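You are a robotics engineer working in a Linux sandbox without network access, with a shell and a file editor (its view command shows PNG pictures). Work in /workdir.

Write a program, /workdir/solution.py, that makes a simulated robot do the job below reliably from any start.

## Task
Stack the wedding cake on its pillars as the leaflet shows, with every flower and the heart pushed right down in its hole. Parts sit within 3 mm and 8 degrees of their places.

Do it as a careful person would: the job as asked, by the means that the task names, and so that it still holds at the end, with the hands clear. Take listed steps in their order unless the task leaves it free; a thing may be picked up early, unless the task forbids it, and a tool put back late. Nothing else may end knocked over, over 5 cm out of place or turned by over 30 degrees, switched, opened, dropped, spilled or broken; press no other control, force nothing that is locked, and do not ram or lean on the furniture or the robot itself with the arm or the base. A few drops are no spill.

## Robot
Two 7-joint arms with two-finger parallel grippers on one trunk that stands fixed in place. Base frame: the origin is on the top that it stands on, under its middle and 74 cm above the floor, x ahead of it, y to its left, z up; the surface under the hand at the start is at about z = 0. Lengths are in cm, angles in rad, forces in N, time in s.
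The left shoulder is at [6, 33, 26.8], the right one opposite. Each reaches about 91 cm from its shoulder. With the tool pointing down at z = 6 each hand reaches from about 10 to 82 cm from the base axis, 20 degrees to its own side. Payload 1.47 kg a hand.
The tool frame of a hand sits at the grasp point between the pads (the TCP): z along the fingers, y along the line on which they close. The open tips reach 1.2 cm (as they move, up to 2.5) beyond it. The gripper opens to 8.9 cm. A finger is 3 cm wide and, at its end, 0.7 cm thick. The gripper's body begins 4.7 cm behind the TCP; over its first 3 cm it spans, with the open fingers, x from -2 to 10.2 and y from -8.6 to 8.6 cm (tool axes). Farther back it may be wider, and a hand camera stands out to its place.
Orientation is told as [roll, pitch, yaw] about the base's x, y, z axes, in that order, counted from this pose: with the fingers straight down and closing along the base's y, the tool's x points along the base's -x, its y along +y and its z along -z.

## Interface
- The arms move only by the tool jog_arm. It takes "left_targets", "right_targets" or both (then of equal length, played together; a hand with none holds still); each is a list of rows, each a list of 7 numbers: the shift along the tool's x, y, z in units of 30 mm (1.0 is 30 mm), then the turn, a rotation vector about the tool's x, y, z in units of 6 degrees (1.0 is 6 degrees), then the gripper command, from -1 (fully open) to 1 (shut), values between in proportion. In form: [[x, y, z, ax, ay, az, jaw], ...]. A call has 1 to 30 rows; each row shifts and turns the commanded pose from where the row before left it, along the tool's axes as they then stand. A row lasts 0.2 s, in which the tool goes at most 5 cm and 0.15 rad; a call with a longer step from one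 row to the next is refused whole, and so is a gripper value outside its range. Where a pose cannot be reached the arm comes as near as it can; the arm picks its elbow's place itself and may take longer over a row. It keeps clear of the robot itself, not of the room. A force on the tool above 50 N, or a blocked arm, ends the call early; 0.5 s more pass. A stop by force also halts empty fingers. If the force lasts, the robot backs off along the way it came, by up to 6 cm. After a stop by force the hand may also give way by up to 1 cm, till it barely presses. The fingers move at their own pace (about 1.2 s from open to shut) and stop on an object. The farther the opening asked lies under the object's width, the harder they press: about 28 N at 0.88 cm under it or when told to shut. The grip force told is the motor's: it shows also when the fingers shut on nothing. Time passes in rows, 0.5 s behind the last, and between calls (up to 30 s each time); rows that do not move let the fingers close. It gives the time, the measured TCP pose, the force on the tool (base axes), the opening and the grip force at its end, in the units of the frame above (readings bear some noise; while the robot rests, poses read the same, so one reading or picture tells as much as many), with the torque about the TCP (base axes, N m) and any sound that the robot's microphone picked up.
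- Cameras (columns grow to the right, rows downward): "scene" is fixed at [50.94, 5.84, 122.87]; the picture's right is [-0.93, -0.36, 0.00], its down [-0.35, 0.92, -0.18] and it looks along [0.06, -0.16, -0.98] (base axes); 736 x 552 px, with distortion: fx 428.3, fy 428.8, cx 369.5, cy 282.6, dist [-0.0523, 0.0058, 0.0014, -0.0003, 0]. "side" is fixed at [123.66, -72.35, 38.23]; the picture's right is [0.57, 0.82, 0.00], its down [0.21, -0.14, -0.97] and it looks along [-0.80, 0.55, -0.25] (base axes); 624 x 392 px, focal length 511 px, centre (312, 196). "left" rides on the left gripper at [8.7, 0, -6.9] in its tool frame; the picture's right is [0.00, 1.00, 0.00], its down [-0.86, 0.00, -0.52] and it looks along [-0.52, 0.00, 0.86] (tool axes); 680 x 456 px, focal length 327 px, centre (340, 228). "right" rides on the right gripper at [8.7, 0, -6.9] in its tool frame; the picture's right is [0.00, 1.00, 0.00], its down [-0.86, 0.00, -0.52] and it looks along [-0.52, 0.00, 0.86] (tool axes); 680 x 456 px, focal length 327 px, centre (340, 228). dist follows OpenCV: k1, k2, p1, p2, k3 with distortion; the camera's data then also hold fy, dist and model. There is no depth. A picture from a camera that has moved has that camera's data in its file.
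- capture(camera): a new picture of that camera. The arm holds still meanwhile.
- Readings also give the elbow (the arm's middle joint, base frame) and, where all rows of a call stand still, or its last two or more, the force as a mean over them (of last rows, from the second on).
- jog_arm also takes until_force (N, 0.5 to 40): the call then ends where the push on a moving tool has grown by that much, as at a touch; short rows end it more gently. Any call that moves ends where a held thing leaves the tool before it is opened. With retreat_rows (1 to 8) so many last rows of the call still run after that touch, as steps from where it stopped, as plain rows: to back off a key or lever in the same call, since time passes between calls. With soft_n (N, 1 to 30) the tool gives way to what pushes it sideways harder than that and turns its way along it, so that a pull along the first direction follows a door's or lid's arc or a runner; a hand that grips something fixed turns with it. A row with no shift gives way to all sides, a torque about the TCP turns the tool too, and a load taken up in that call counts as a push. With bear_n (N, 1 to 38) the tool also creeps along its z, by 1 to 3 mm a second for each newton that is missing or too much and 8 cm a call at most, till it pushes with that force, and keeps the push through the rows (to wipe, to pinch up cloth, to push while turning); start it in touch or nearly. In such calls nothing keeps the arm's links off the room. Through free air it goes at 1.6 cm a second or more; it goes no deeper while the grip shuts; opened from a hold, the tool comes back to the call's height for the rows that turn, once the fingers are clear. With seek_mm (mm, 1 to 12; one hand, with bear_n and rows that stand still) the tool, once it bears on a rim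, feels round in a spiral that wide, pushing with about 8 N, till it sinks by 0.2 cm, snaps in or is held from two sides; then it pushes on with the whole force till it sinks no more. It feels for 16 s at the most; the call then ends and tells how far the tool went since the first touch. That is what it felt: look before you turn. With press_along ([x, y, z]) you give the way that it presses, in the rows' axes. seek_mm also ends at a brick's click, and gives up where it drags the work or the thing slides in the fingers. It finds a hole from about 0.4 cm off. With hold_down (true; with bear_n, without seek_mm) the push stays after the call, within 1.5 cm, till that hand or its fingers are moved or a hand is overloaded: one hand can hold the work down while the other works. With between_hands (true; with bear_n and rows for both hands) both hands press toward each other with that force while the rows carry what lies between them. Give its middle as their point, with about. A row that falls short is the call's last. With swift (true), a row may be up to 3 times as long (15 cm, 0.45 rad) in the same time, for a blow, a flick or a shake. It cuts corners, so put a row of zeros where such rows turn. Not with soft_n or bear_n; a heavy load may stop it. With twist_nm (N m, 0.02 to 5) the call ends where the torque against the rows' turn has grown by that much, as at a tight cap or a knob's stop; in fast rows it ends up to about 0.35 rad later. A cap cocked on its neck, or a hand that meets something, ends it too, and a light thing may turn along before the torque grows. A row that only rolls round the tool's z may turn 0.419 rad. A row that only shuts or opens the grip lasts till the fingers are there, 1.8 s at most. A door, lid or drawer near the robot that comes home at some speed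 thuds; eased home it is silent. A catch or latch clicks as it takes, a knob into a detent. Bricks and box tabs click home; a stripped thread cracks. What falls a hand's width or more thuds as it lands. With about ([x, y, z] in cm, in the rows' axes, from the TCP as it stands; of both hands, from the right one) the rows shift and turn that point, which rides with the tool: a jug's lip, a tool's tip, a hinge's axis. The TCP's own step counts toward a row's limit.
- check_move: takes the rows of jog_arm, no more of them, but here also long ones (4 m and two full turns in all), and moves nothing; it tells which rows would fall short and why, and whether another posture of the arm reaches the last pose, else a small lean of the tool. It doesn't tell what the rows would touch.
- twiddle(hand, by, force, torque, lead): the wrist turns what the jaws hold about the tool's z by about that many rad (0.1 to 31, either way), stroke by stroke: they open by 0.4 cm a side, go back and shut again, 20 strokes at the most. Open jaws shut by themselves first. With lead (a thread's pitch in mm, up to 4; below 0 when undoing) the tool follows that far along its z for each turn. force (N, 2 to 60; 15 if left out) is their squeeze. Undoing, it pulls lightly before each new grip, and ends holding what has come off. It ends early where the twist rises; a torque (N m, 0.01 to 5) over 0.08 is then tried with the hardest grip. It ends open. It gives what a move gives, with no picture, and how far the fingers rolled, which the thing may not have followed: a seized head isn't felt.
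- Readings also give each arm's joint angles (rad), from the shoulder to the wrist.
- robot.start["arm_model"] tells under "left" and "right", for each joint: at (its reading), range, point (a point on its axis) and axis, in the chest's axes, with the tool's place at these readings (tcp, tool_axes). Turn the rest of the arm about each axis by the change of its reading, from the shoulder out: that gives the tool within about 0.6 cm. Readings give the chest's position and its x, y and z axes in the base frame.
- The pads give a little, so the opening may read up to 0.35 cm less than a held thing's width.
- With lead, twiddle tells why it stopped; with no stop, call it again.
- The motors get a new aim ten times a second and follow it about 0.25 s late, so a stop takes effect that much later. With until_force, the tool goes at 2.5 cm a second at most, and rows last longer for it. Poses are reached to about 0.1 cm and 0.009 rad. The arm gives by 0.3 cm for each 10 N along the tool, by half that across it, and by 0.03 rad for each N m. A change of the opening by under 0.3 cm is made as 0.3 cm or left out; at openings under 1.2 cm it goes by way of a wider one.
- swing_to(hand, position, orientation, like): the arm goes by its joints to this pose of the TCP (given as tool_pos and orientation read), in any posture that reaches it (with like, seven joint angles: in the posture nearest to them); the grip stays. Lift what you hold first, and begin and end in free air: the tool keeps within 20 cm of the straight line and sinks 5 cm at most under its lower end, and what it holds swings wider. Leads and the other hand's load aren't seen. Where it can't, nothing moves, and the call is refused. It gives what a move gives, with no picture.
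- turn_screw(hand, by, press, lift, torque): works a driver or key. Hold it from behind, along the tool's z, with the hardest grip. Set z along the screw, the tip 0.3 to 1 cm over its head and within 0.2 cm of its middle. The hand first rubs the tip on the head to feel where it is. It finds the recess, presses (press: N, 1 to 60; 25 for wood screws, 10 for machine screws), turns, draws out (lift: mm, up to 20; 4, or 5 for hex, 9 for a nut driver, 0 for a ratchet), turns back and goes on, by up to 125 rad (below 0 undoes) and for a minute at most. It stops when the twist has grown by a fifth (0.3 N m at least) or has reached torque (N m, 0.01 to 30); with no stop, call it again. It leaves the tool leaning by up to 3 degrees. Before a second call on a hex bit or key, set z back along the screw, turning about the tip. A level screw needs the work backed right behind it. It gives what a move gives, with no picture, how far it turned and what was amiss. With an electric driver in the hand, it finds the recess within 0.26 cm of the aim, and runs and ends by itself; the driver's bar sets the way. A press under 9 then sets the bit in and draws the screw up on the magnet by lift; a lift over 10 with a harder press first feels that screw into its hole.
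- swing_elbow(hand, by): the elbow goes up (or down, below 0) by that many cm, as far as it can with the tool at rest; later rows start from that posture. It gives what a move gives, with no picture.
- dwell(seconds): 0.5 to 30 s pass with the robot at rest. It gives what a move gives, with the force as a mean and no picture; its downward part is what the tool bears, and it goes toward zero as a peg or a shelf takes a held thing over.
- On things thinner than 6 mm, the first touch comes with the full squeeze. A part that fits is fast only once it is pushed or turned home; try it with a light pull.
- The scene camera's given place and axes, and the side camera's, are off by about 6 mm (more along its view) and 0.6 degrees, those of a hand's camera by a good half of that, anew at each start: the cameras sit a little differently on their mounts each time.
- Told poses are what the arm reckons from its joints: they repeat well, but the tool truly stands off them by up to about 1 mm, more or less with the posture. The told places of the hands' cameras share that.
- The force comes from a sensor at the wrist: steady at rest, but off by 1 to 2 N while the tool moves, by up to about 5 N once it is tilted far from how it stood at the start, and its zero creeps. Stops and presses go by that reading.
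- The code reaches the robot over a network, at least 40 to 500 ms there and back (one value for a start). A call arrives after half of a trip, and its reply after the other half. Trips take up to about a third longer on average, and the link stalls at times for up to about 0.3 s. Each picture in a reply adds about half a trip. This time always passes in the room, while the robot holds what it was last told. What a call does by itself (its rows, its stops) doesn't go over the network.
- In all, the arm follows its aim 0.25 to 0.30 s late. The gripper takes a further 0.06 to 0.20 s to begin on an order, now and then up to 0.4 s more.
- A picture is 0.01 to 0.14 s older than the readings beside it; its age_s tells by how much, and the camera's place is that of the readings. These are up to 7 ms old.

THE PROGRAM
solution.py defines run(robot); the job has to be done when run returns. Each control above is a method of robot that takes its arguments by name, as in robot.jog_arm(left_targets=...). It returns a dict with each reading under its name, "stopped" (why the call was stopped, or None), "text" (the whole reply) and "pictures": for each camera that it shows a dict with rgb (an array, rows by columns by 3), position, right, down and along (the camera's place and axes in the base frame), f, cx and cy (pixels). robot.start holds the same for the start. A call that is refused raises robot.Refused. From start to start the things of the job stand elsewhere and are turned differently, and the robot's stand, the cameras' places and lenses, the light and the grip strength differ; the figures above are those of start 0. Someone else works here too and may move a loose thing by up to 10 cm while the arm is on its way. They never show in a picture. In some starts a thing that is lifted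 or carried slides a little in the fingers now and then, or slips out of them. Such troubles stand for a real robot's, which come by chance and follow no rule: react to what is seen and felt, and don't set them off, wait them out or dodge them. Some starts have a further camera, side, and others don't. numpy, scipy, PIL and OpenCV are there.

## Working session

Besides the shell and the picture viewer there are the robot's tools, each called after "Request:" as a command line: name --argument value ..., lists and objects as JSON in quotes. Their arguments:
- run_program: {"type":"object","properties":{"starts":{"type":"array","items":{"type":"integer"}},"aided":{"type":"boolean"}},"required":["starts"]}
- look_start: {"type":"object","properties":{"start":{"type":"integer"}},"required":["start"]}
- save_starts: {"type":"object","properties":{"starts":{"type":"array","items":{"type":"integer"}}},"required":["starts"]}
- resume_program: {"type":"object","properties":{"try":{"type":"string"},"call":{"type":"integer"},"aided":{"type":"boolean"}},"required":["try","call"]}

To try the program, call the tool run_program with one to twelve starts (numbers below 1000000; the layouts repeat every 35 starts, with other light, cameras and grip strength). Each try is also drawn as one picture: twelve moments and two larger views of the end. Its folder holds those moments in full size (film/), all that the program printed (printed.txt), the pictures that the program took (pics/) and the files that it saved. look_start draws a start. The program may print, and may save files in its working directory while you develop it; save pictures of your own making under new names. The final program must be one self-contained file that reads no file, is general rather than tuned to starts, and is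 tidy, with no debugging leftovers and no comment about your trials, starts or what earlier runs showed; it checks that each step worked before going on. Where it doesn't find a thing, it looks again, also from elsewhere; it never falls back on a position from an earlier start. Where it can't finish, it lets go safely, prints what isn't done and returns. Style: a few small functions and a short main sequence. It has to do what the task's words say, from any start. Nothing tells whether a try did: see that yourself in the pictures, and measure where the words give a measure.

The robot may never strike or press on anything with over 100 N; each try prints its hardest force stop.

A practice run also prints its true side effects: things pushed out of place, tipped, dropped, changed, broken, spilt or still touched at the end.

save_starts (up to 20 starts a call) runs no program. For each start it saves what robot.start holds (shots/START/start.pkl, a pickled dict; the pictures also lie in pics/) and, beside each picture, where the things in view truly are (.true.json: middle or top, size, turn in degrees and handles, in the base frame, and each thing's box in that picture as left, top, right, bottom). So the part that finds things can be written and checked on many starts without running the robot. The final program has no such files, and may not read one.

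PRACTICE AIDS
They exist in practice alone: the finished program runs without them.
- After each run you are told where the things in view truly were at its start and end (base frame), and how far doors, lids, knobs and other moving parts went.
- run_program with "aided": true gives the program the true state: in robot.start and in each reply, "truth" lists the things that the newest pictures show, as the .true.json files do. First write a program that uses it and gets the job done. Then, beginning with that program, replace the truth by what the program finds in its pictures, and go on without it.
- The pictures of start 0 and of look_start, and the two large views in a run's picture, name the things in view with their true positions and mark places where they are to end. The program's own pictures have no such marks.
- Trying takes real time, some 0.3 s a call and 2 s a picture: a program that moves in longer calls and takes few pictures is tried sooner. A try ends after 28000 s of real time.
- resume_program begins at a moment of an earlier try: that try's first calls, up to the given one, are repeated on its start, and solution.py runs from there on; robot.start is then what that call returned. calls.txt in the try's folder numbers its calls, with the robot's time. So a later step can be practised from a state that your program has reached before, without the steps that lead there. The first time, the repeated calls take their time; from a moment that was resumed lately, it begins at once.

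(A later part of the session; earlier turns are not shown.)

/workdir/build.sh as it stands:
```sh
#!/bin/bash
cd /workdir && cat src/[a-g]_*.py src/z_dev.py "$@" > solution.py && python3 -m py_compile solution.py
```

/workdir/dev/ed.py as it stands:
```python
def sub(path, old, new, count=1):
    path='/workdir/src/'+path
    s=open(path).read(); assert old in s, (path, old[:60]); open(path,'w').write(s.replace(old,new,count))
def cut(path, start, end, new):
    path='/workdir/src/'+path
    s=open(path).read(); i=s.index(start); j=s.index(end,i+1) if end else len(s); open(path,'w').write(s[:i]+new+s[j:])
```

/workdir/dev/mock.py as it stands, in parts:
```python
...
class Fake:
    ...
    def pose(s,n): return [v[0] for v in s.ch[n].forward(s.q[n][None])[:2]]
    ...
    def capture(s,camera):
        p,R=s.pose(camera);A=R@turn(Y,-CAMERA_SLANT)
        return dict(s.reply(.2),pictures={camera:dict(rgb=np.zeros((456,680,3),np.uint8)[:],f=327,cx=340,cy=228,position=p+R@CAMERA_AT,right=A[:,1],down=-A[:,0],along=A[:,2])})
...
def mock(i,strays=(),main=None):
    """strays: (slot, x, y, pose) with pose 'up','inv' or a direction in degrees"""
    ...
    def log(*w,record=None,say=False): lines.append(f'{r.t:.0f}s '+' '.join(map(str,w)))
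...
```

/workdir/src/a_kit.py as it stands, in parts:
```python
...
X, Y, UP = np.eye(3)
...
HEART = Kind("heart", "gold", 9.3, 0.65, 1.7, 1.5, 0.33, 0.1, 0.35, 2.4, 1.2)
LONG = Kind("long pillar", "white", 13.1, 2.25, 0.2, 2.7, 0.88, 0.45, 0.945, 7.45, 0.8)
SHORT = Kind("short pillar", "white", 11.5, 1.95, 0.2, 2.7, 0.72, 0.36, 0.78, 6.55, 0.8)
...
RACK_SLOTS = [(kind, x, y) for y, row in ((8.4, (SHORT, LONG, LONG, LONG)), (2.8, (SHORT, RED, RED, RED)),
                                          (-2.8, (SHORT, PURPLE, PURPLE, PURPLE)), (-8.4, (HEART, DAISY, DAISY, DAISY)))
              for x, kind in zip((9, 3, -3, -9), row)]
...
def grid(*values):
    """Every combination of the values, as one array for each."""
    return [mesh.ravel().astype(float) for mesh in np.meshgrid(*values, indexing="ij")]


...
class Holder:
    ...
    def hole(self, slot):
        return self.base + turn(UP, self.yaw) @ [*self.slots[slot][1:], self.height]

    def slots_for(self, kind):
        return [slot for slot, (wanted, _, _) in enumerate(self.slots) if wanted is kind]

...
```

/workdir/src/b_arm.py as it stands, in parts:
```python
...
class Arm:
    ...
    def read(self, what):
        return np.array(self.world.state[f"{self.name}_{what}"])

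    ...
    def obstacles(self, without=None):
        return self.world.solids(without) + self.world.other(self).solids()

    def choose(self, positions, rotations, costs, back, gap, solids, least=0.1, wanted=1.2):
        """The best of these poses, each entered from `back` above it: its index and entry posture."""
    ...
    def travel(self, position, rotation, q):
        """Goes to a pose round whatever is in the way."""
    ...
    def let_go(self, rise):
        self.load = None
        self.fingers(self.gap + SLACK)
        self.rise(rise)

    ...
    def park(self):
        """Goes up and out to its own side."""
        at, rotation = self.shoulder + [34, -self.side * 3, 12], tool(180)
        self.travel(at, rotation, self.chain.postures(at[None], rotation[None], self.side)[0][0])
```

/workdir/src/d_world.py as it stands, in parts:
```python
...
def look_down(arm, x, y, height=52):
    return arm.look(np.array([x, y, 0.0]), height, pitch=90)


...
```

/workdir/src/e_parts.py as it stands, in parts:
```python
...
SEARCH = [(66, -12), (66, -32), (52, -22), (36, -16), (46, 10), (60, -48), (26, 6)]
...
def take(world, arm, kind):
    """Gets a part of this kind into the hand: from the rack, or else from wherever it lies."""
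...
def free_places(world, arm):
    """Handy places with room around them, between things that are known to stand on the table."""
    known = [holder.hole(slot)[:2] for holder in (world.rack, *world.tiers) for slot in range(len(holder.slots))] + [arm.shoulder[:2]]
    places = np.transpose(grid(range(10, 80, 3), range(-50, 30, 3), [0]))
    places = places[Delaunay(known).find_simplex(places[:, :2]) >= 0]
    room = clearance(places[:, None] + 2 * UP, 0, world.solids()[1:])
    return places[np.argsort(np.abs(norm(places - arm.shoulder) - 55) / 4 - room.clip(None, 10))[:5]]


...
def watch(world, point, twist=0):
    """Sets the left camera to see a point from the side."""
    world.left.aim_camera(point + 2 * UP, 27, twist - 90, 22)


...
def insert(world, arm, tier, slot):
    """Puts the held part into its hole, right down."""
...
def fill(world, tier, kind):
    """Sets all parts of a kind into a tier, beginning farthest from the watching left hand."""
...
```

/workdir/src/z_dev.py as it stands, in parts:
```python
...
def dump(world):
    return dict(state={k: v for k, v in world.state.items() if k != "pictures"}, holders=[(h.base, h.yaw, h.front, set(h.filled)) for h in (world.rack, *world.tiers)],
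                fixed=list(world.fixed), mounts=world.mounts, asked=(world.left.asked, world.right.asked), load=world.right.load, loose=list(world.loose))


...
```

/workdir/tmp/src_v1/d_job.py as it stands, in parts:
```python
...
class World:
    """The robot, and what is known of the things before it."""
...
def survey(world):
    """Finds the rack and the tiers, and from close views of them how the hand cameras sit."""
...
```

View /workdir/tmp/m.png

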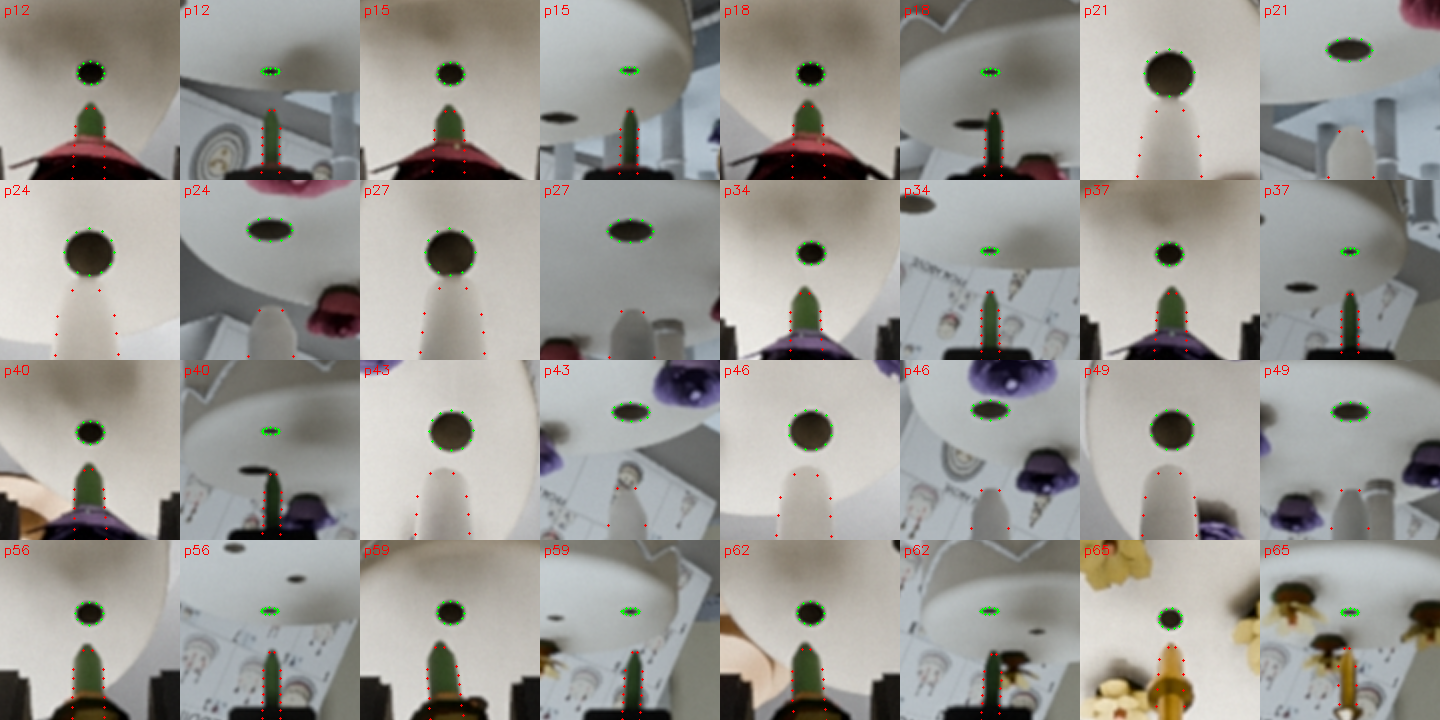

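```bash
cd /workdir && python3 - <<'EOF'
import sys;sys.path.insert(0,'dev')
from ed import *
sub('e_parts.py',"places = np.transpose(grid(range(10, 80, 3), range(-50, 30, 3), [0]))","places = np.transpose(grid(range(10, 80, 3), world.tiers[0].base[1] - np.arange(6, 50, 3), [0]))")
EOF
./build.sh && time python3 dev/mock_strays.py inv 2>&1 | cut -c1-420
```

```text
(1, 15, 80, -24, 'inv') sim 116 cpu 10 []  2.52 axis [ 0.41  0. -0.91] z [ 0.29  0.29 -0.91] | 41s laid down [ 25.  -20.7 0.8] [-0. -0.  1.] tilt -24.0 drop 0.15 |  1.24 axis [-0.74 -0. -0.67] z [-0.72  0.19 -0.67] | 75s laid down [ 25.  -20.7 1.7] [-0.86  0.5 0.1 ] tilt -36.0 drop 0.54 |  2.47 axis [-0.95 -0.  0.31] z [-0.06 -0.09 -0.99] | 113s push 3 depth 2.9 of 2.4  2.4
(5, 15, 76, -17, 'inv') sim 96 cpu 7 ['short right [ 28. -23.   4.]', 'short right [ 28. -23.   3.]']  0.92 axis [ 0.83  0. -0.56] z [ 0.59  0.59 -0.56] | 41s laid down [ 34.3 -17.9 4.5] [-0.86 -0.49  0.16] tilt 20.0 drop 0.15 |  1.71 axis [-0.99 -0. -0.1 ] z [ 0.34  0.21 -0.92] | 81s push 3 depth 2.04 of 2.04  2.4
(15, 15, 78, -20, 'inv') sim 80 cpu 7 []  1.33 axis [ 0.74  0. -0.67] z [ 0.53  0.53 -0.67] | 38s laid down [ 49.  -37.8 1.4] [-0.49  0.84  0.24] tilt 28.0 drop 0.15 |  2.57 axis [-0.95  0.  0.31] z [-0.1  -0.05 -0.99] | 76s push 3 depth 2.9 of 2.4  2.4
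(18, 15, 77, -22, 'inv') sim 101 cpu 7 []  0.88 axis [ 0.83  0. -0.56] z [ 0.72  0.41 -0.56] | 44s laid down [ 25.  -22.9 1.4] [-0.49  0.84  0.24] tilt 20.0 drop 0.15 |  1.82 axis [-0.99 -0. -0.1 ] z [ 0.19 -0.36 -0.92] | 86s push 3 depth 2.04 of 2.04  2.4
(11, 11, 72.6, -7.8, 'inv') sim 78 cpu 7 []  1.49 axis [ 0.74  0. -0.67] z [-0.19  0.72 -0.67] | 40s laid down [ 22.  -13.3 1.6] [ 0.49 -0.84  0.24] tilt 28.0 drop 0.15 |  1.69 axis [-0.95 -0.  0.31] z [-0.01 -0.01 -1.  ] | 75s push 3 depth 2.9 of 2.4  2.8
(17, 11, 70, -8, 'inv') sim 116 cpu 9 []  1.89 axis [ 0.64  0. -0.77] z [-0.17  0.62 -0.77] | 38s laid down [ 25.  -12.3 1. ] [0. 0. 1.] tilt -40.0 drop 0.15 |  1.37 axis [-0.74  0. -0.67] z [-0.37 -0.64 -0.67] | 73s laid down [ 25.  -12.3 1.6] [-0.98  0.  0.17] tilt -32.0 drop 0.15 |  1.3 axis [-0.95  0.  0.31] z [-0.  0. -1.] | 112s push 3 depth 2.9 of 2.4  2.8
(32, 11, 74.6, -9, 'inv') sim 77 cpu 7 []  1.05 axis [ 0.83  0. -0.56] z [ 0.  0.83 -0.56] | 41s laid down [ 25.  -13.7 1.6] [ 0.49 -0.84  0.24] tilt 20.0 drop 0.15 |  1.69 axis [-0.95 -0.  0.31] z [-0.01 -0.01 -1.  ] | 74s push 3 depth 2.9 of 2.4  2.8
(33, 11, 72, -8, 'inv') sim 77 cpu 7 []  1.09 axis [ 0.83  0. -0.56] z [-0.21  0.8  -0.56] | 41s laid down [ 22.  -12.3 1.6] [ 0.49 -0.84  0.24] tilt 20.0 drop 0.15 |  1.69 axis [-0.95  0.  0.31] z [-0.01 -0.01 -1.  ] | 73s push 3 depth 2.9 of 2.4  2.8
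(21, 11, 66, -8, 'inv') sim 90 cpu 8 []  0.69 axis [ 0.9 0. -0.44] z [-0.23  0.87 -0.44] | 43s laid down [ 13.  -15.8 1.6] [-0.87  0.5 0.03] tilt 24.0 drop 0.17 |  2.87 axis [-0.98 -0.  0.17] z [ 0. -0.25 -0.97] | 86s push 3 depth 2.9 of 2.4  2.8
real	1m10.252s
user	1m9.342s
sys	0m2.010s
```

```bash
cd /workdir && cat > tmp/scenA.py <<'EOF'


def truth_of(world, word):
    return [(t["name"], np.round(t["centre"], 1).tolist(), t.get("yaw"), t.get("tilt")) for t in world.state.get("truth") or [] if word in t["name"]]


def run(robot):
    import traceback
    world = World(robot)
    bottom, middle, top = world.tiers
    arm, rack = world.right, world.rack
    try:
        survey(world)
        gone = sorted(set(range(16)) - rack.filled)
        log("survey", [(h.base[:2].round(2), round(h.yaw, 1)) for h in (rack, *world.tiers)], gone, record=dict(dump(world)))
        watch(world, bottom.base + bottom.height * UP)
        order = sorted(range(3), key=lambda s: bottom.hole(s)[1])
        kinds = [RACK_SLOTS[s][0] for s in gone][::-1][:2]
        for slot, kind in zip(order, kinds):
            bottom.slots[slot] = (kind, *bottom.slots[slot][1:])
            bottom.slots_for = lambda k: [slot]
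            kept = set(rack.slots_for(kind))
            rack.slots_for = lambda k: []
            try:
                fill(world, bottom, kind)
                log("DONE", kind.name, say=True)
            except Trouble as trouble:
                log("TROUBLE", str(trouble), say=True, record=dump(world))
                if arm.load:
                    raise
            del rack.slots_for
        bottom.slots_for = lambda k: [min(range(3, 6), key=lambda s: bottom.hole(s)[1])]
        fill(world, bottom, LONG)
        log("DONE pillar", say=True)
        if len(kinds) < 2:
            kind = (SHORT, HEART, LONG)[int(abs(bottom.base[0]) * 10) % 3]
            take(world, arm, kind)
            at = (bottom.base + rack.base) / 2 + (np.array([9, 9, 0]) if bottom.base[0] > 44 else 0) + 24 * UP
            best, q = arm.choose(at[None], arm.pose[1][None], np.zeros(1), 0, arm.gap, arm.obstacles(), -9)
            arm.travel(at, arm.pose[1], q)
            arm.let_go(3)
            log("DROPPED", kind.name, at)
            world.left.park()
            for lookout in SEARCH[:3]:
                look_down(arm, *lookout, 46)
                log("search", truth_of(world, "heart" if kind is HEART else kind.name.split()[0]))
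            world.capture("scene")
    except Exception:
        log("CRASH", traceback.format_exc()[-700:], record=dump(world))
        print(traceback.format_exc()[-200:])
    log("end", say=True, record=dump(world))
EOF
./build.sh tmp/scenA.py && cat > tmp/t2.py <<'EOF'
import sys
sys.argv=['x'];__name__='m'
exec(open('/workdir/dev/mock.py').read())
lines,r,t=mock(1,[(15,80,-24,'inv')]);print(r.t,'\n'.join(l[:200] for l in lines))
EOF
python3 tmp/t2.py
```

```text
Traceback (most recent call last):
  File "<string>", line 1346, in run
TypeError: 'NoneType' object is not iterable

45.694987313902956 46s CRASH Traceback (most recent call last):
  File "<string>", line 1346, in run
TypeError: 'NoneType' object is not iterable

46s end
```

```bash
cd /workdir && sed -i 's/record=dict(dump(world))/record=dump(world)/' tmp/scenA.py && ./build.sh tmp/scenA.py && python3 tmp/t2.py
```

```text
"<string>", line 1378, in run
  File "<string>", line 779, in capture
  File "<string>", line 774, in call
  File "<string>", line 37, in capture
  File "<string>", line 11, in pose
KeyError: 'scene'

213.30322555406295 46s survey [(array([ 65.05, -28.28]), 135), (array([44.5, -8.7]), 7.0), (array([21.4,  9.2]), 13.0), (array([24.4, 29.3]), 13.0)] [15]
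51s spotted []
54s spotted [('daisy', array([ 80. , -24. ,   0.5]))]
67s examine daisy [[80.0, -24.0, 0.5], [80.0, -24.0, 0.5], [80.0, -24.0, 0.5]] (array([ 80.  , -24.  ,   0.45]), array([0., 0., 1.]))
73s before pick daisy seen True 1.0 cost 2.52 axis [ 0.41  0.   -0.91] z [ 0.29  0.29 -0.91]
77s   gripped 0.66 0 [0 0 0]
88s laid down [ 22.  -14.7   0.8] [ 0. -0.  1.] tilt -24.0 drop 0.15
101s examine daisy [[22.0, -14.7, 0.8], [22.0, -14.7, 0.8], [22.0, -14.7, 0.8]] (array([ 22.  , -14.7 ,   0.75]), array([ 0., -0.,  1.]))
104s before pick daisy seen True 1.0 cost 1.37 axis [-0.74 -0.   -0.67] z [-0.37 -0.64 -0.67]
108s   gripped 0.66 0 [0 0 0]
117s laid down [ 22.  -14.7   1.4] [ 0.49 -0.84  0.24] tilt -28.0 drop 0.15
134s examine daisy [[22.0, -14.7, 1.4], [22.0, -14.7, 1.4], [22.0, -14.7, 1.4]] (array([ 22. , -14.7,   1.2]), array([ 0.48, -0.82, -0.31]))
139s before pick daisy seen True 1.0 cost 1.69 axis [-0.95  0.    0.31] z [-0.01 -0.01 -1.  ]
143s   gripped 2.4 0 [0 0 0]
151s sight daisy tip [0. 0. 0.] head [0. 0. 0.] [array([0., 0.]), array([0., 0.])] gap 2.4
154s   push 3 depth 2.9 of 2.4 False [0 0 0] 2.4
158s   after True 1.0
158s DONE daisy
166s before pick long pillar seen True 1.0 cost 0.0 axis [0. 0. 1.] z [ 0.  0. -1.]
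170s   gripped 2.25 0 [0 0 0]
176s sight long pillar tip [0. 0. 0.] head [0. 0. 0.] [array([0., 0.]), array([0., 0.])] gap 2.25
182s   push 3 depth 7.95 of 7.45 False [0 0 0] 2.25
185s   after True 1.0
185s DONE pillar
192s before pick heart seen True 1.0 cost 0.12 axis [0. 0. 1.] z [ 0.  0. -1.]
196s   gripped 0.65 0 [0 0 0]
202s DROPPED heart [63.775 -9.49  24.   ]
208s search []
211s search []
213s search []
213s CRASH Traceback (most recent call last):
  File "<string>", line 1378, in run
  File "<string>", line 779, in capture
  File "<string>", line 774, in call
  File "<string>", line 37, in capture
 
213s end
```

Request:
run_program --starts '[1,2,4,7,8,10,11,17,21,22,24,28]' --aided true

```text
start 1: the program crashed; ended at 14 s after 8 calls; force stops 0; side effects: none; picture: runs/011_start1/film.png
truly, at the start (base frame, cm): bottom cake tier middle [44.5, -8.7, 4.4], turned 127.0 degrees; large sugar rose middle [69.4, -36.6, 3.6], turned 135.0 degrees; large sugar rose middle [65.2, -32.4, 3.6], turned 135.0 degrees; large sugar rose middle [61.0, -28.1, 3.6], turned 135.0 degrees; long cake pillar middle [65.5, -40.6, 7.4], turned 135.0 degrees; long cake pillar middle [61.2, -36.3, 7.4], turned 135.0 degrees; long cake pillar middle [57.0, -32.1, 7.4], turned 135.0 degrees; middle cake tier middle [21.4, 9.2, 7.0], turned 133.0 degrees; small sugar rose middle [73.4, -32.7, 3.4], turned 135.0 degrees; small sugar rose middle [69.2, -28.4, 3.4], turned 135.0 degrees; small sugar rose middle [64.9, -24.2, 3.4], turned 135.0 degrees; short cake pillar middle [60.7, -19.9, 6.6], turned 135.0 degrees; short cake pillar middle [56.7, -23.9, 6.6], turned 135.0 degrees; short cake pillar middle [52.7, -27.9, 6.6], turned 135.0 degrees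; top cake tier middle [24.4, 29.3, 6.7], turned 133.0 degrees; yellow sugar daisy middle [77.4, -28.7, 3.2], turned 135.0 degrees
truly, at the end (base frame, cm): bottom cake tier middle [44.5, -8.7, 4.4], turned 127.0 degrees; large sugar rose middle [69.4, -36.6, 3.6], turned 135.0 degrees; large sugar rose middle [65.2, -32.4, 3.6], turned 135.0 degrees; large sugar rose middle [61.0, -28.1, 3.6], turned 135.0 degrees; long cake pillar middle [65.5, -40.6, 7.4], turned 135.0 degrees; long cake pillar middle [61.2, -36.3, 7.4], turned 135.0 degrees; long cake pillar middle [57.0, -32.1, 7.4], turned 135.0 degrees; middle cake tier middle [21.4, 9.2, 7.0], turned 133.0 degrees; small sugar rose middle [73.4, -32.7, 3.4], turned 135.0 degrees; small sugar rose middle [69.2, -28.4, 3.4], turned 135.0 degrees; small sugar rose middle [64.9, -24.2, 3.4], turned 135.0 degrees; short cake pillar middle [60.7, -19.9, 6.6], turned 135.0 degrees; short cake pillar middle [56.7, -23.9, 6.6], turned 135.0 degrees; short cake pillar middle [52.7, -27.9, 6.6], turned 135.0 degrees; top cake tier middle [24.4, 29.3, 6.7], turned 133.0 degrees; yellow sugar daisy middle [77.4, -28.7, 3.2], turned 135.0 degrees
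Traceback (most recent call last):
  File "solution.py", line 1344, in run
    survey(world)
    ~~~~~~^^^^^^^
  File "solution.py", line 820, in survey
    map_leaflet(world)
    ~~~~~~~~~~~^^^^^^^
  File "solution.py", line 812, in map_leaflet
    log("leaflet", len(points), len(tops), record=dict(points=points))
    ~~~^^^^^^^^^^^^^^^^^^^^^^^^^^^^^^^^^^^^^^^^^^^^^^^^^^^^^^^^^^^^^^^
  File "solution.py", line 1324, in log
    stamp = f"[{_LOG['calls']}|p{_LOG['shots']}|{_LOG['t']:.0f}s|{(_time.time() - _LOG['began']) / 60:.0f}m]"
                                                ^^^^^^^^^^^^^^^
TypeError: unsupported format string passed to NoneType.__format__

During handling of the above exception, another exception occurred:

Traceback (most recent call last):
  File "solution.py", line 1380, in run
    log("CRASH", traceback.format_exc()[-700:], record=dump(world))
    ~~~^^^^^^^^^^^^^^^^^^^^^^^^^^^^^^^^^^^^^^^^^^^^^^^^^^^^^^^^^^^^
  File "solution.py", line 1324, in log
    stamp = f"[{_LOG['calls']}|p{_LOG['shots']}|{_LOG['t']:.0f}s|{(_time.time() - _LOG['began']) / 60:.0f}m]"
                                                ^^^^^^^^^^^^^^^
TypeError: unsupported format string passed to NoneType.__format__

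start 2: the program crashed; ended at 13 s after 8 calls; force stops 0; side effects: none; picture: runs/011_start2/film.png
truly, at the start (base frame, cm): bottom cake tier middle [49.2, -3.5, 4.4], turned 138.0 degrees; large sugar rose middle [62.4, -44.0, 2.4], turned -38.0 degrees; large sugar rose middle [65.2, -32.4, 3.6], turned 135.0 degrees; large sugar rose middle [61.0, -28.1, 3.6], turned 135.0 degrees; long cake pillar middle [65.5, -40.6, 7.4], turned 135.0 degrees; long cake pillar middle [61.2, -36.3, 7.4], turned 135.0 degrees; long cake pillar middle [57.0, -32.1, 7.4], turned 135.0 degrees; middle cake tier middle [24.1, 7.3, 7.0], turned 136.0 degrees; small sugar rose middle [73.4, -32.7, 3.4], turned 135.0 degrees; small sugar rose middle [69.2, -28.4, 3.4], turned 135.0 degrees; small sugar rose middle [64.9, -24.2, 3.4], turned 135.0 degrees; short cake pillar middle [60.7, -19.9, 6.6], turned 135.0 degrees; short cake pillar middle [56.7, -23.9, 6.6], turned 135.0 degrees; short cake pillar middle [52.7, -27.9, 6.6], turned 135.0 degrees; top cake tier middle [26.1, 27.5, 6.7], turned 136.0 degrees; yellow sugar daisy middle [77.4, -28.7, 3.2], turned 135.0 degrees
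truly, at the end (base frame, cm): bottom cake tier middle [49.2, -3.5, 4.4], turned 138.0 degrees; large sugar rose middle [62.4, -44.0, 2.4], turned -38.0 degrees; large sugar rose middle [65.2, -32.4, 3.6], turned 135.0 degrees; large sugar rose middle [61.0, -28.1, 3.6], turned 135.0 degrees; long cake pillar middle [65.5, -40.6, 7.4], turned 135.0 degrees; long cake pillar middle [61.2, -36.3, 7.4], turned 135.0 degrees; long cake pillar middle [57.0, -32.1, 7.4], turned 135.0 degrees; middle cake tier middle [24.1, 7.3, 7.0], turned 136.0 degrees; small sugar rose middle [73.4, -32.7, 3.4], turned 135.0 degrees; small sugar rose middle [69.2, -28.4, 3.4], turned 135.0 degrees; small sugar rose middle [64.9, -24.2, 3.4], turned 135.0 degrees; short cake pillar middle [60.7, -19.9, 6.6], turned 135.0 degrees; short cake pillar middle [56.7, -23.9, 6.6], turned 135.0 degrees; short cake pillar middle [52.7, -27.9, 6.6], turned 135.0 degrees; top cake tier middle [26.1, 27.5, 6.7], turned 136.0 degrees; yellow sugar daisy middle [77.4, -28.7, 3.2], turned 135.0 degrees
Traceback (most recent call last):
  File "solution.py", line 1344, in run
    survey(world)
    ~~~~~~^^^^^^^
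  File "solution.py", line 820, in survey
    map_leaflet(world)
    ~~~~~~~~~~~^^^^^^^
  File "solution.py", line 812, in map_leaflet
    log("leaflet", len(points), len(tops), record=dict(points=points))
    ~~~^^^^^^^^^^^^^^^^^^^^^^^^^^^^^^^^^^^^^^^^^^^^^^^^^^^^^^^^^^^^^^^
  File "solution.py", line 1324, in log
    stamp = f"[{_LOG['calls']}|p{_LOG['shots']}|{_LOG['t']:.0f}s|{(_time.time() - _LOG['began']) / 60:.0f}m]"
                                                ^^^^^^^^^^^^^^^
TypeError: unsupported format string passed to NoneType.__format__

During handling of the above exception, another exception occurred:

Traceback (most recent call last):
  File "solution.py", line 1380, in run
    log("CRASH", traceback.format_exc()[-700:], record=dump(world))
    ~~~^^^^^^^^^^^^^^^^^^^^^^^^^^^^^^^^^^^^^^^^^^^^^^^^^^^^^^^^^^^^
  File "solution.py", line 1324, in log
    stamp = f"[{_LOG['calls']}|p{_LOG['shots']}|{_LOG['t']:.0f}s|{(_time.time() - _LOG['began']) / 60:.0f}m]"
                                                ^^^^^^^^^^^^^^^
TypeError: unsupported format string passed to NoneType.__format__

start 4: the program crashed; ended at 13 s after 8 calls; force stops 0; side effects: none; picture: runs/011_start4/film.png
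truly, at the start (base frame, cm): bottom cake tier middle [44.5, -9.9, 4.4], turned 139.0 degrees; large sugar rose middle [69.4, -36.6, 3.6], turned 135.0 degrees; large sugar rose middle [65.2, -32.4, 3.6], turned 135.0 degrees; large sugar rose middle [61.0, -28.1, 3.6], turned 135.0 degrees; long cake pillar middle [65.5, -40.6, 7.4], turned 135.0 degrees; long cake pillar middle [61.2, -36.3, 7.4], turned 135.0 degrees; long cake pillar middle [57.0, -32.1, 7.4], turned 135.0 degrees; middle cake tier middle [24.5, 8.0, 7.0], turned 139.0 degrees; small sugar rose middle [73.4, -32.7, 3.4], turned 135.0 degrees; small sugar rose middle [69.2, -28.4, 3.4], turned 135.0 degrees; small sugar rose middle [64.9, -24.2, 3.4], turned 135.0 degrees; short cake pillar middle [60.7, -19.9, 6.6], turned 135.0 degrees; short cake pillar middle [56.7, -23.9, 6.6], turned 135.0 degrees; short cake pillar middle [52.7, -27.9, 6.6], turned 135.0 degrees; top cake tier middle [25.5, 28.3, 6.7], turned 139.0 degrees; yellow sugar daisy middle [77.4, -28.7, 3.2], turned 135.0 degrees
truly, at the end (base frame, cm): bottom cake tier middle [44.5, -9.9, 4.4], turned 139.0 degrees; large sugar rose middle [69.4, -36.6, 3.6], turned 135.0 degrees; large sugar rose middle [65.2, -32.4, 3.6], turned 135.0 degrees; large sugar rose middle [61.0, -28.1, 3.6], turned 135.0 degrees; long cake pillar middle [65.5, -40.6, 7.4], turned 135.0 degrees; long cake pillar middle [61.2, -36.3, 7.4], turned 135.0 degrees; long cake pillar middle [57.0, -32.1, 7.4], turned 135.0 degrees; middle cake tier middle [24.5, 8.0, 7.0], turned 139.0 degrees; small sugar rose middle [73.4, -32.7, 3.4], turned 135.0 degrees; small sugar rose middle [69.2, -28.4, 3.4], turned 135.0 degrees; small sugar rose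 middle [64.9, -24.2, 3.4], turned 135.0 degrees; short cake pillar middle [60.7, -19.9, 6.6], turned 135.0 degrees; short cake pillar middle [56.7, -23.9, 6.6], turned 135.0 degrees; short cake pillar middle [52.7, -27.9, 6.6], turned 135.0 degrees; top cake tier middle [25.5, 28.3, 6.7], turned 139.0 degrees; yellow sugar daisy middle [77.4, -28.7, 3.2], turned 135.0 degrees
Traceback (most recent call last):
  File "solution.py", line 1344, in run
    survey(world)
    ~~~~~~^^^^^^^
  File "solution.py", line 820, in survey
    map_leaflet(world)
    ~~~~~~~~~~~^^^^^^^
  File "solution.py", line 812, in map_leaflet
    log("leaflet", len(points), len(tops), record=dict(points=points))
    ~~~^^^^^^^^^^^^^^^^^^^^^^^^^^^^^^^^^^^^^^^^^^^^^^^^^^^^^^^^^^^^^^^
  File "solution.py", line 1324, in log
    stamp = f"[{_LOG['calls']}|p{_LOG['shots']}|{_LOG['t']:.0f}s|{(_time.time() - _LOG['began']) / 60:.0f}m]"
                                                ^^^^^^^^^^^^^^^
TypeError: unsupported format string passed to NoneType.__format__

During handling of the above exception, another exception occurred:

Traceback (most recent call last):
  File "solution.py", line 1380, in run
    log("CRASH", traceback.format_exc()[-700:], record=dump(world))
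    ~~~^^^^^^^^^^^^^^^^^^^^^^^^^^^^^^^^^^^^^^^^^^^^^^^^^^^^^^^^^^^^
  File "solution.py", line 1324, in log
    stamp = f"[{_LOG['calls']}|p{_LOG['shots']}|{_LOG['t']:.0f}s|{(_time.time() - _LOG['began']) / 60:.0f}m]"
                                                ^^^^^^^^^^^^^^^
TypeError: unsupported format string passed to NoneType.__format__

start 7: the program crashed; ended at 15 s after 8 calls; force stops 0; side effects: none; picture: runs/011_start7/film.png
truly, at the start (base frame, cm): bottom cake tier middle [43.6, -8.2, 4.4], turned 136.0 degrees; large sugar rose middle [69.4, -36.6, 3.6], turned 135.0 degrees; large sugar rose middle [65.2, -32.4, 3.6], turned 135.0 degrees; large sugar rose middle [61.0, -28.1, 3.6], turned 135.0 degrees; long cake pillar middle [65.5, -40.6, 7.4], turned 135.0 degrees; long cake pillar middle [61.2, -36.3, 7.4], turned 135.0 degrees; long cake pillar middle [57.0, -32.1, 7.4], turned 135.0 degrees; middle cake tier middle [22.5, 5.9, 7.0], turned 132.0 degrees; small sugar rose middle [73.4, -32.7, 3.4], turned 135.0 degrees; small sugar rose middle [69.2, -28.4, 3.4], turned 135.0 degrees; small sugar rose middle [64.9, -24.2, 3.4], turned 135.0 degrees; short cake pillar middle [60.7, -19.9, 6.6], turned 135.0 degrees; short cake pillar middle [56.7, -23.9, 6.6], turned 135.0 degrees; short cake pillar middle [52.7, -27.9, 6.6], turned 135.0 degrees; top cake tier middle [26.0, 25.9, 6.7], turned 132.0 degrees; yellow sugar daisy middle [77.4, -28.7, 3.2], turned 135.0 degrees
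truly, at the end (base frame, cm): bottom cake tier middle [43.6, -8.2, 4.4], turned 136.0 degrees; large sugar rose middle [69.4, -36.6, 3.6], turned 135.0 degrees; large sugar rose middle [65.2, -32.4, 3.6], turned 135.0 degrees; large sugar rose middle [61.0, -28.1, 3.6], turned 135.0 degrees; long cake pillar middle [65.5, -40.6, 7.4], turned 135.0 degrees; long cake pillar middle [61.2, -36.3, 7.4], turned 135.0 degrees; long cake pillar middle [57.0, -32.1, 7.4], turned 135.0 degrees; middle cake tier middle [22.5, 5.9, 7.0], turned 132.0 degrees; small sugar rose middle [73.4, -32.7, 3.4], turned 135.0 degrees; small sugar rose middle [69.2, -28.4, 3.4], turned 135.0 degrees; small sugar rose middle [64.9, -24.2, 3.4], turned 135.0 degrees; short cake pillar middle [60.7, -19.9, 6.6], turned 135.0 degrees; short cake pillar middle [56.7, -23.9, 6.6], turned 135.0 degrees; short cake pillar middle [52.7, -27.9, 6.6], turned 135.0 degrees; top cake tier middle [26.0, 25.9, 6.7], turned 132.0 degrees; yellow sugar daisy middle [77.4, -28.7, 3.2], turned 135.0 degrees
Traceback (most recent call last):
  File "solution.py", line 1344, in run
    survey(world)
    ~~~~~~^^^^^^^
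  File "solution.py", line 820, in survey
    map_leaflet(world)
    ~~~~~~~~~~~^^^^^^^
  File "solution.py", line 812, in map_leaflet
    log("leaflet", len(points), len(tops), record=dict(points=points))
    ~~~^^^^^^^^^^^^^^^^^^^^^^^^^^^^^^^^^^^^^^^^^^^^^^^^^^^^^^^^^^^^^^^
  File "solution.py", line 1324, in log
    stamp = f"[{_LOG['calls']}|p{_LOG['shots']}|{_LOG['t']:.0f}s|{(_time.time() - _LOG['began']) / 60:.0f}m]"
                                                ^^^^^^^^^^^^^^^
TypeError: unsupported format string passed to NoneType.__format__

During handling of the above exception, another exception occurred:

Traceback (most recent call last):
  File "solution.py", line 1380, in run
    log("CRASH", traceback.format_exc()[-700:], record=dump(world))
    ~~~^^^^^^^^^^^^^^^^^^^^^^^^^^^^^^^^^^^^^^^^^^^^^^^^^^^^^^^^^^^^
  File "solution.py", line 1324, in log
    stamp = f"[{_LOG['calls']}|p{_LOG['shots']}|{_LOG['t']:.0f}s|{(_time.time() - _LOG['began']) / 60:.0f}m]"
                                                ^^^^^^^^^^^^^^^
TypeError: unsupported format string passed to NoneType.__format__

start 8: the program crashed; ended at 13 s after 8 calls; force stops 0; side effects: none; picture: runs/011_start8/film.png
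truly, at the start (base frame, cm): bottom cake tier middle [42.4, -9.6, 4.4], turned 139.0 degrees; large sugar rose middle [69.4, -36.6, 3.6], turned 135.0 degrees; large sugar rose middle [65.2, -32.4, 3.6], turned 135.0 degrees; large sugar rose middle [61.0, -28.1, 3.6], turned 135.0 degrees; long cake pillar middle [65.5, -40.6, 7.4], turned 135.0 degrees; long cake pillar middle [61.2, -36.3, 7.4], turned 135.0 degrees; long cake pillar middle [57.0, -32.1, 7.4], turned 135.0 degrees; middle cake tier middle [22.1, 7.2, 7.0], turned 133.0 degrees; small sugar rose middle [73.4, -32.7, 3.4], turned 135.0 degrees; small sugar rose middle [69.2, -28.4, 3.4], turned 135.0 degrees; small sugar rose middle [64.9, -24.2, 3.4], turned 135.0 degrees; short cake pillar middle [60.7, -19.9, 6.6], turned 135.0 degrees; short cake pillar middle [56.7, -23.9, 6.6], turned 135.0 degrees; short cake pillar middle [52.7, -27.9, 6.6], turned 135.0 degrees; top cake tier middle [25.4, 27.2, 6.7], turned 133.0 degrees; yellow sugar daisy middle [77.4, -28.7, 3.2], turned 135.0 degrees
truly, at the end (base frame, cm): bottom cake tier middle [42.4, -9.6, 4.4], turned 139.0 degrees; large sugar rose middle [69.4, -36.6, 3.6], turned 135.0 degrees; large sugar rose middle [65.2, -32.4, 3.6], turned 135.0 degrees; large sugar rose middle [61.0, -28.1, 3.6], turned 135.0 degrees; long cake pillar middle [65.5, -40.6, 7.4], turned 135.0 degrees; long cake pillar middle [61.2, -36.3, 7.4], turned 135.0 degrees; long cake pillar middle [57.0, -32.1, 7.4], turned 135.0 degrees; middle cake tier middle [22.1, 7.2, 7.0], turned 133.0 degrees; small sugar rose middle [73.4, -32.7, 3.4], turned 135.0 degrees; small sugar rose middle [69.2, -28.4, 3.4], turned 135.0 degrees; small sugar rose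 middle [64.9, -24.2, 3.4], turned 135.0 degrees; short cake pillar middle [60.7, -19.9, 6.6], turned 135.0 degrees; short cake pillar middle [56.7, -23.9, 6.6], turned 135.0 degrees; short cake pillar middle [52.7, -27.9, 6.6], turned 135.0 degrees; top cake tier middle [25.4, 27.2, 6.7], turned 133.0 degrees; yellow sugar daisy middle [77.4, -28.7, 3.2], turned 135.0 degrees
Traceback (most recent call last):
  File "solution.py", line 1344, in run
    survey(world)
    ~~~~~~^^^^^^^
  File "solution.py", line 820, in survey
    map_leaflet(world)
    ~~~~~~~~~~~^^^^^^^
  File "solution.py", line 812, in map_leaflet
    log("leaflet", len(points), len(tops), record=dict(points=points))
    ~~~^^^^^^^^^^^^^^^^^^^^^^^^^^^^^^^^^^^^^^^^^^^^^^^^^^^^^^^^^^^^^^^
  File "solution.py", line 1324, in log
    stamp = f"[{_LOG['calls']}|p{_LOG['shots']}|{_LOG['t']:.0f}s|{(_time.time() - _LOG['began']) / 60:.0f}m]"
                                                ^^^^^^^^^^^^^^^
TypeError: unsupported format string passed to NoneType.__format__

During handling of the above exception, another exception occurred:

Traceback (most recent call last):
  File "solution.py", line 1380, in run
    log("CRASH", traceback.format_exc()[-700:], record=dump(world))
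    ~~~^^^^^^^^^^^^^^^^^^^^^^^^^^^^^^^^^^^^^^^^^^^^^^^^^^^^^^^^^^^^
  File "solution.py", line 1324, in log
    stamp = f"[{_LOG['calls']}|p{_LOG['shots']}|{_LOG['t']:.0f}s|{(_time.time() - _LOG['began']) / 60:.0f}m]"
                                                ^^^^^^^^^^^^^^^
TypeError: unsupported format string passed to NoneType.__format__

start 10: the program crashed; ended at 14 s after 8 calls; force stops 0; side effects: none; picture: runs/011_start10/film.png
truly, at the start (base frame, cm): bottom cake tier middle [43.9, -11.8, 4.4], turned 134.0 degrees; large sugar rose middle [65.9, -40.2, 3.6], turned 135.0 degrees; large sugar rose middle [61.7, -35.9, 3.6], turned 135.0 degrees; large sugar rose middle [57.4, -31.7, 3.6], turned 135.0 degrees; long cake pillar middle [61.9, -44.1, 7.4], turned 135.0 degrees; long cake pillar middle [57.7, -39.9, 7.4], turned 135.0 degrees; long cake pillar middle [53.5, -35.6, 7.4], turned 135.0 degrees; middle cake tier middle [20.7, 2.7, 7.0], turned 136.0 degrees; small sugar rose middle [69.9, -36.2, 3.4], turned 135.0 degrees; small sugar rose middle [65.6, -32.0, 3.4], turned 135.0 degrees; small sugar rose middle [61.4, -27.7, 3.4], turned 135.0 degrees; short cake pillar middle [57.1, -23.5, 6.6], turned 135.0 degrees; short cake pillar middle [53.2, -27.4, 6.6], turned 135.0 degrees; short cake pillar middle [49.2, -31.4, 6.6], turned 135.0 degrees; top cake tier middle [22.8, 22.9, 6.7], turned 136.0 degrees; yellow sugar daisy middle [79.0, -27.4, 0.8], turned 20.0 degrees
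truly, at the end (base frame, cm): bottom cake tier middle [43.9, -11.8, 4.4], turned 134.0 degrees; large sugar rose middle [65.9, -40.2, 3.6], turned 135.0 degrees; large sugar rose middle [61.7, -35.9, 3.6], turned 135.0 degrees; large sugar rose middle [57.4, -31.7, 3.6], turned 135.0 degrees; long cake pillar middle [61.9, -44.1, 7.4], turned 135.0 degrees; long cake pillar middle [57.7, -39.9, 7.4], turned 135.0 degrees; long cake pillar middle [53.5, -35.6, 7.4], turned 135.0 degrees; middle cake tier middle [20.7, 2.7, 7.0], turned 136.0 degrees; small sugar rose middle [69.9, -36.2, 3.4], turned 135.0 degrees; small sugar rose middle [65.6, -32.0, 3.4], turned 135.0 degrees; small sugar rose middle [61.4, -27.7, 3.4], turned 135.0 degrees; short cake pillar middle [57.1, -23.5, 6.6], turned 135.0 degrees; short cake pillar middle [53.2, -27.4, 6.6], turned 135.0 degrees; short cake pillar middle [49.2, -31.4, 6.6], turned 135.0 degrees; top cake tier middle [22.8, 22.9, 6.7], turned 136.0 degrees; yellow sugar daisy middle [79.0, -27.4, 0.8], turned 20.0 degrees
Traceback (most recent call last):
  File "solution.py", line 1344, in run
    survey(world)
    ~~~~~~^^^^^^^
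  File "solution.py", line 820, in survey
    map_leaflet(world)
    ~~~~~~~~~~~^^^^^^^
  File "solution.py", line 812, in map_leaflet
    log("leaflet", len(points), len(tops), record=dict(points=points))
    ~~~^^^^^^^^^^^^^^^^^^^^^^^^^^^^^^^^^^^^^^^^^^^^^^^^^^^^^^^^^^^^^^^
  File "solution.py", line 1324, in log
    stamp = f"[{_LOG['calls']}|p{_LOG['shots']}|{_LOG['t']:.0f}s|{(_time.time() - _LOG['began']) / 60:.0f}m]"
                                                ^^^^^^^^^^^^^^^
TypeError: unsupported format string passed to NoneType.__format__

During handling of the above exception, another exception occurred:

Traceback (most recent call last):
  File "solution.py", line 1380, in run
    log("CRASH", traceback.format_exc()[-700:], record=dump(world))
    ~~~^^^^^^^^^^^^^^^^^^^^^^^^^^^^^^^^^^^^^^^^^^^^^^^^^^^^^^^^^^^^
  File "solution.py", line 1324, in log
    stamp = f"[{_LOG['calls']}|p{_LOG['shots']}|{_LOG['t']:.0f}s|{(_time.time() - _LOG['began']) / 60:.0f}m]"
                                                ^^^^^^^^^^^^^^^
TypeError: unsupported format string passed to NoneType.__format__

start 11: the program crashed; ended at 17 s after 8 calls; force stops 0; side effects: none; picture: runs/011_start11/film.png
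truly, at the start (base frame, cm): bottom cake tier middle [44.7, -7.3, 4.4], turned 137.0 degrees; large sugar rose middle [69.4, -36.6, 3.6], turned 135.0 degrees; large sugar rose middle [65.2, -32.4, 3.6], turned 135.0 degrees; large sugar rose middle [61.0, -28.1, 3.6], turned 135.0 degrees; long cake pillar middle [65.5, -40.6, 7.4], turned 135.0 degrees; long cake pillar middle [61.2, -36.3, 7.4], turned 135.0 degrees; long cake pillar middle [57.0, -32.1, 7.4], turned 135.0 degrees; middle cake tier middle [22.9, 5.6, 7.0], turned 139.0 degrees; small sugar rose middle [72.6, -7.8, 2.2], turned 3.0 degrees; small sugar rose middle [69.2, -28.4, 3.4], turned 135.0 degrees; small sugar rose middle [64.9, -24.2, 3.4], turned 135.0 degrees; short cake pillar middle [60.7, -19.9, 6.6], turned 135.0 degrees; short cake pillar middle [56.7, -23.9, 6.6], turned 135.0 degrees; short cake pillar middle [52.7, -27.9, 6.6], turned 135.0 degrees; top cake tier middle [24.0, 25.9, 6.7], turned 139.0 degrees; yellow sugar daisy middle [77.4, -28.7, 3.2], turned 135.0 degrees
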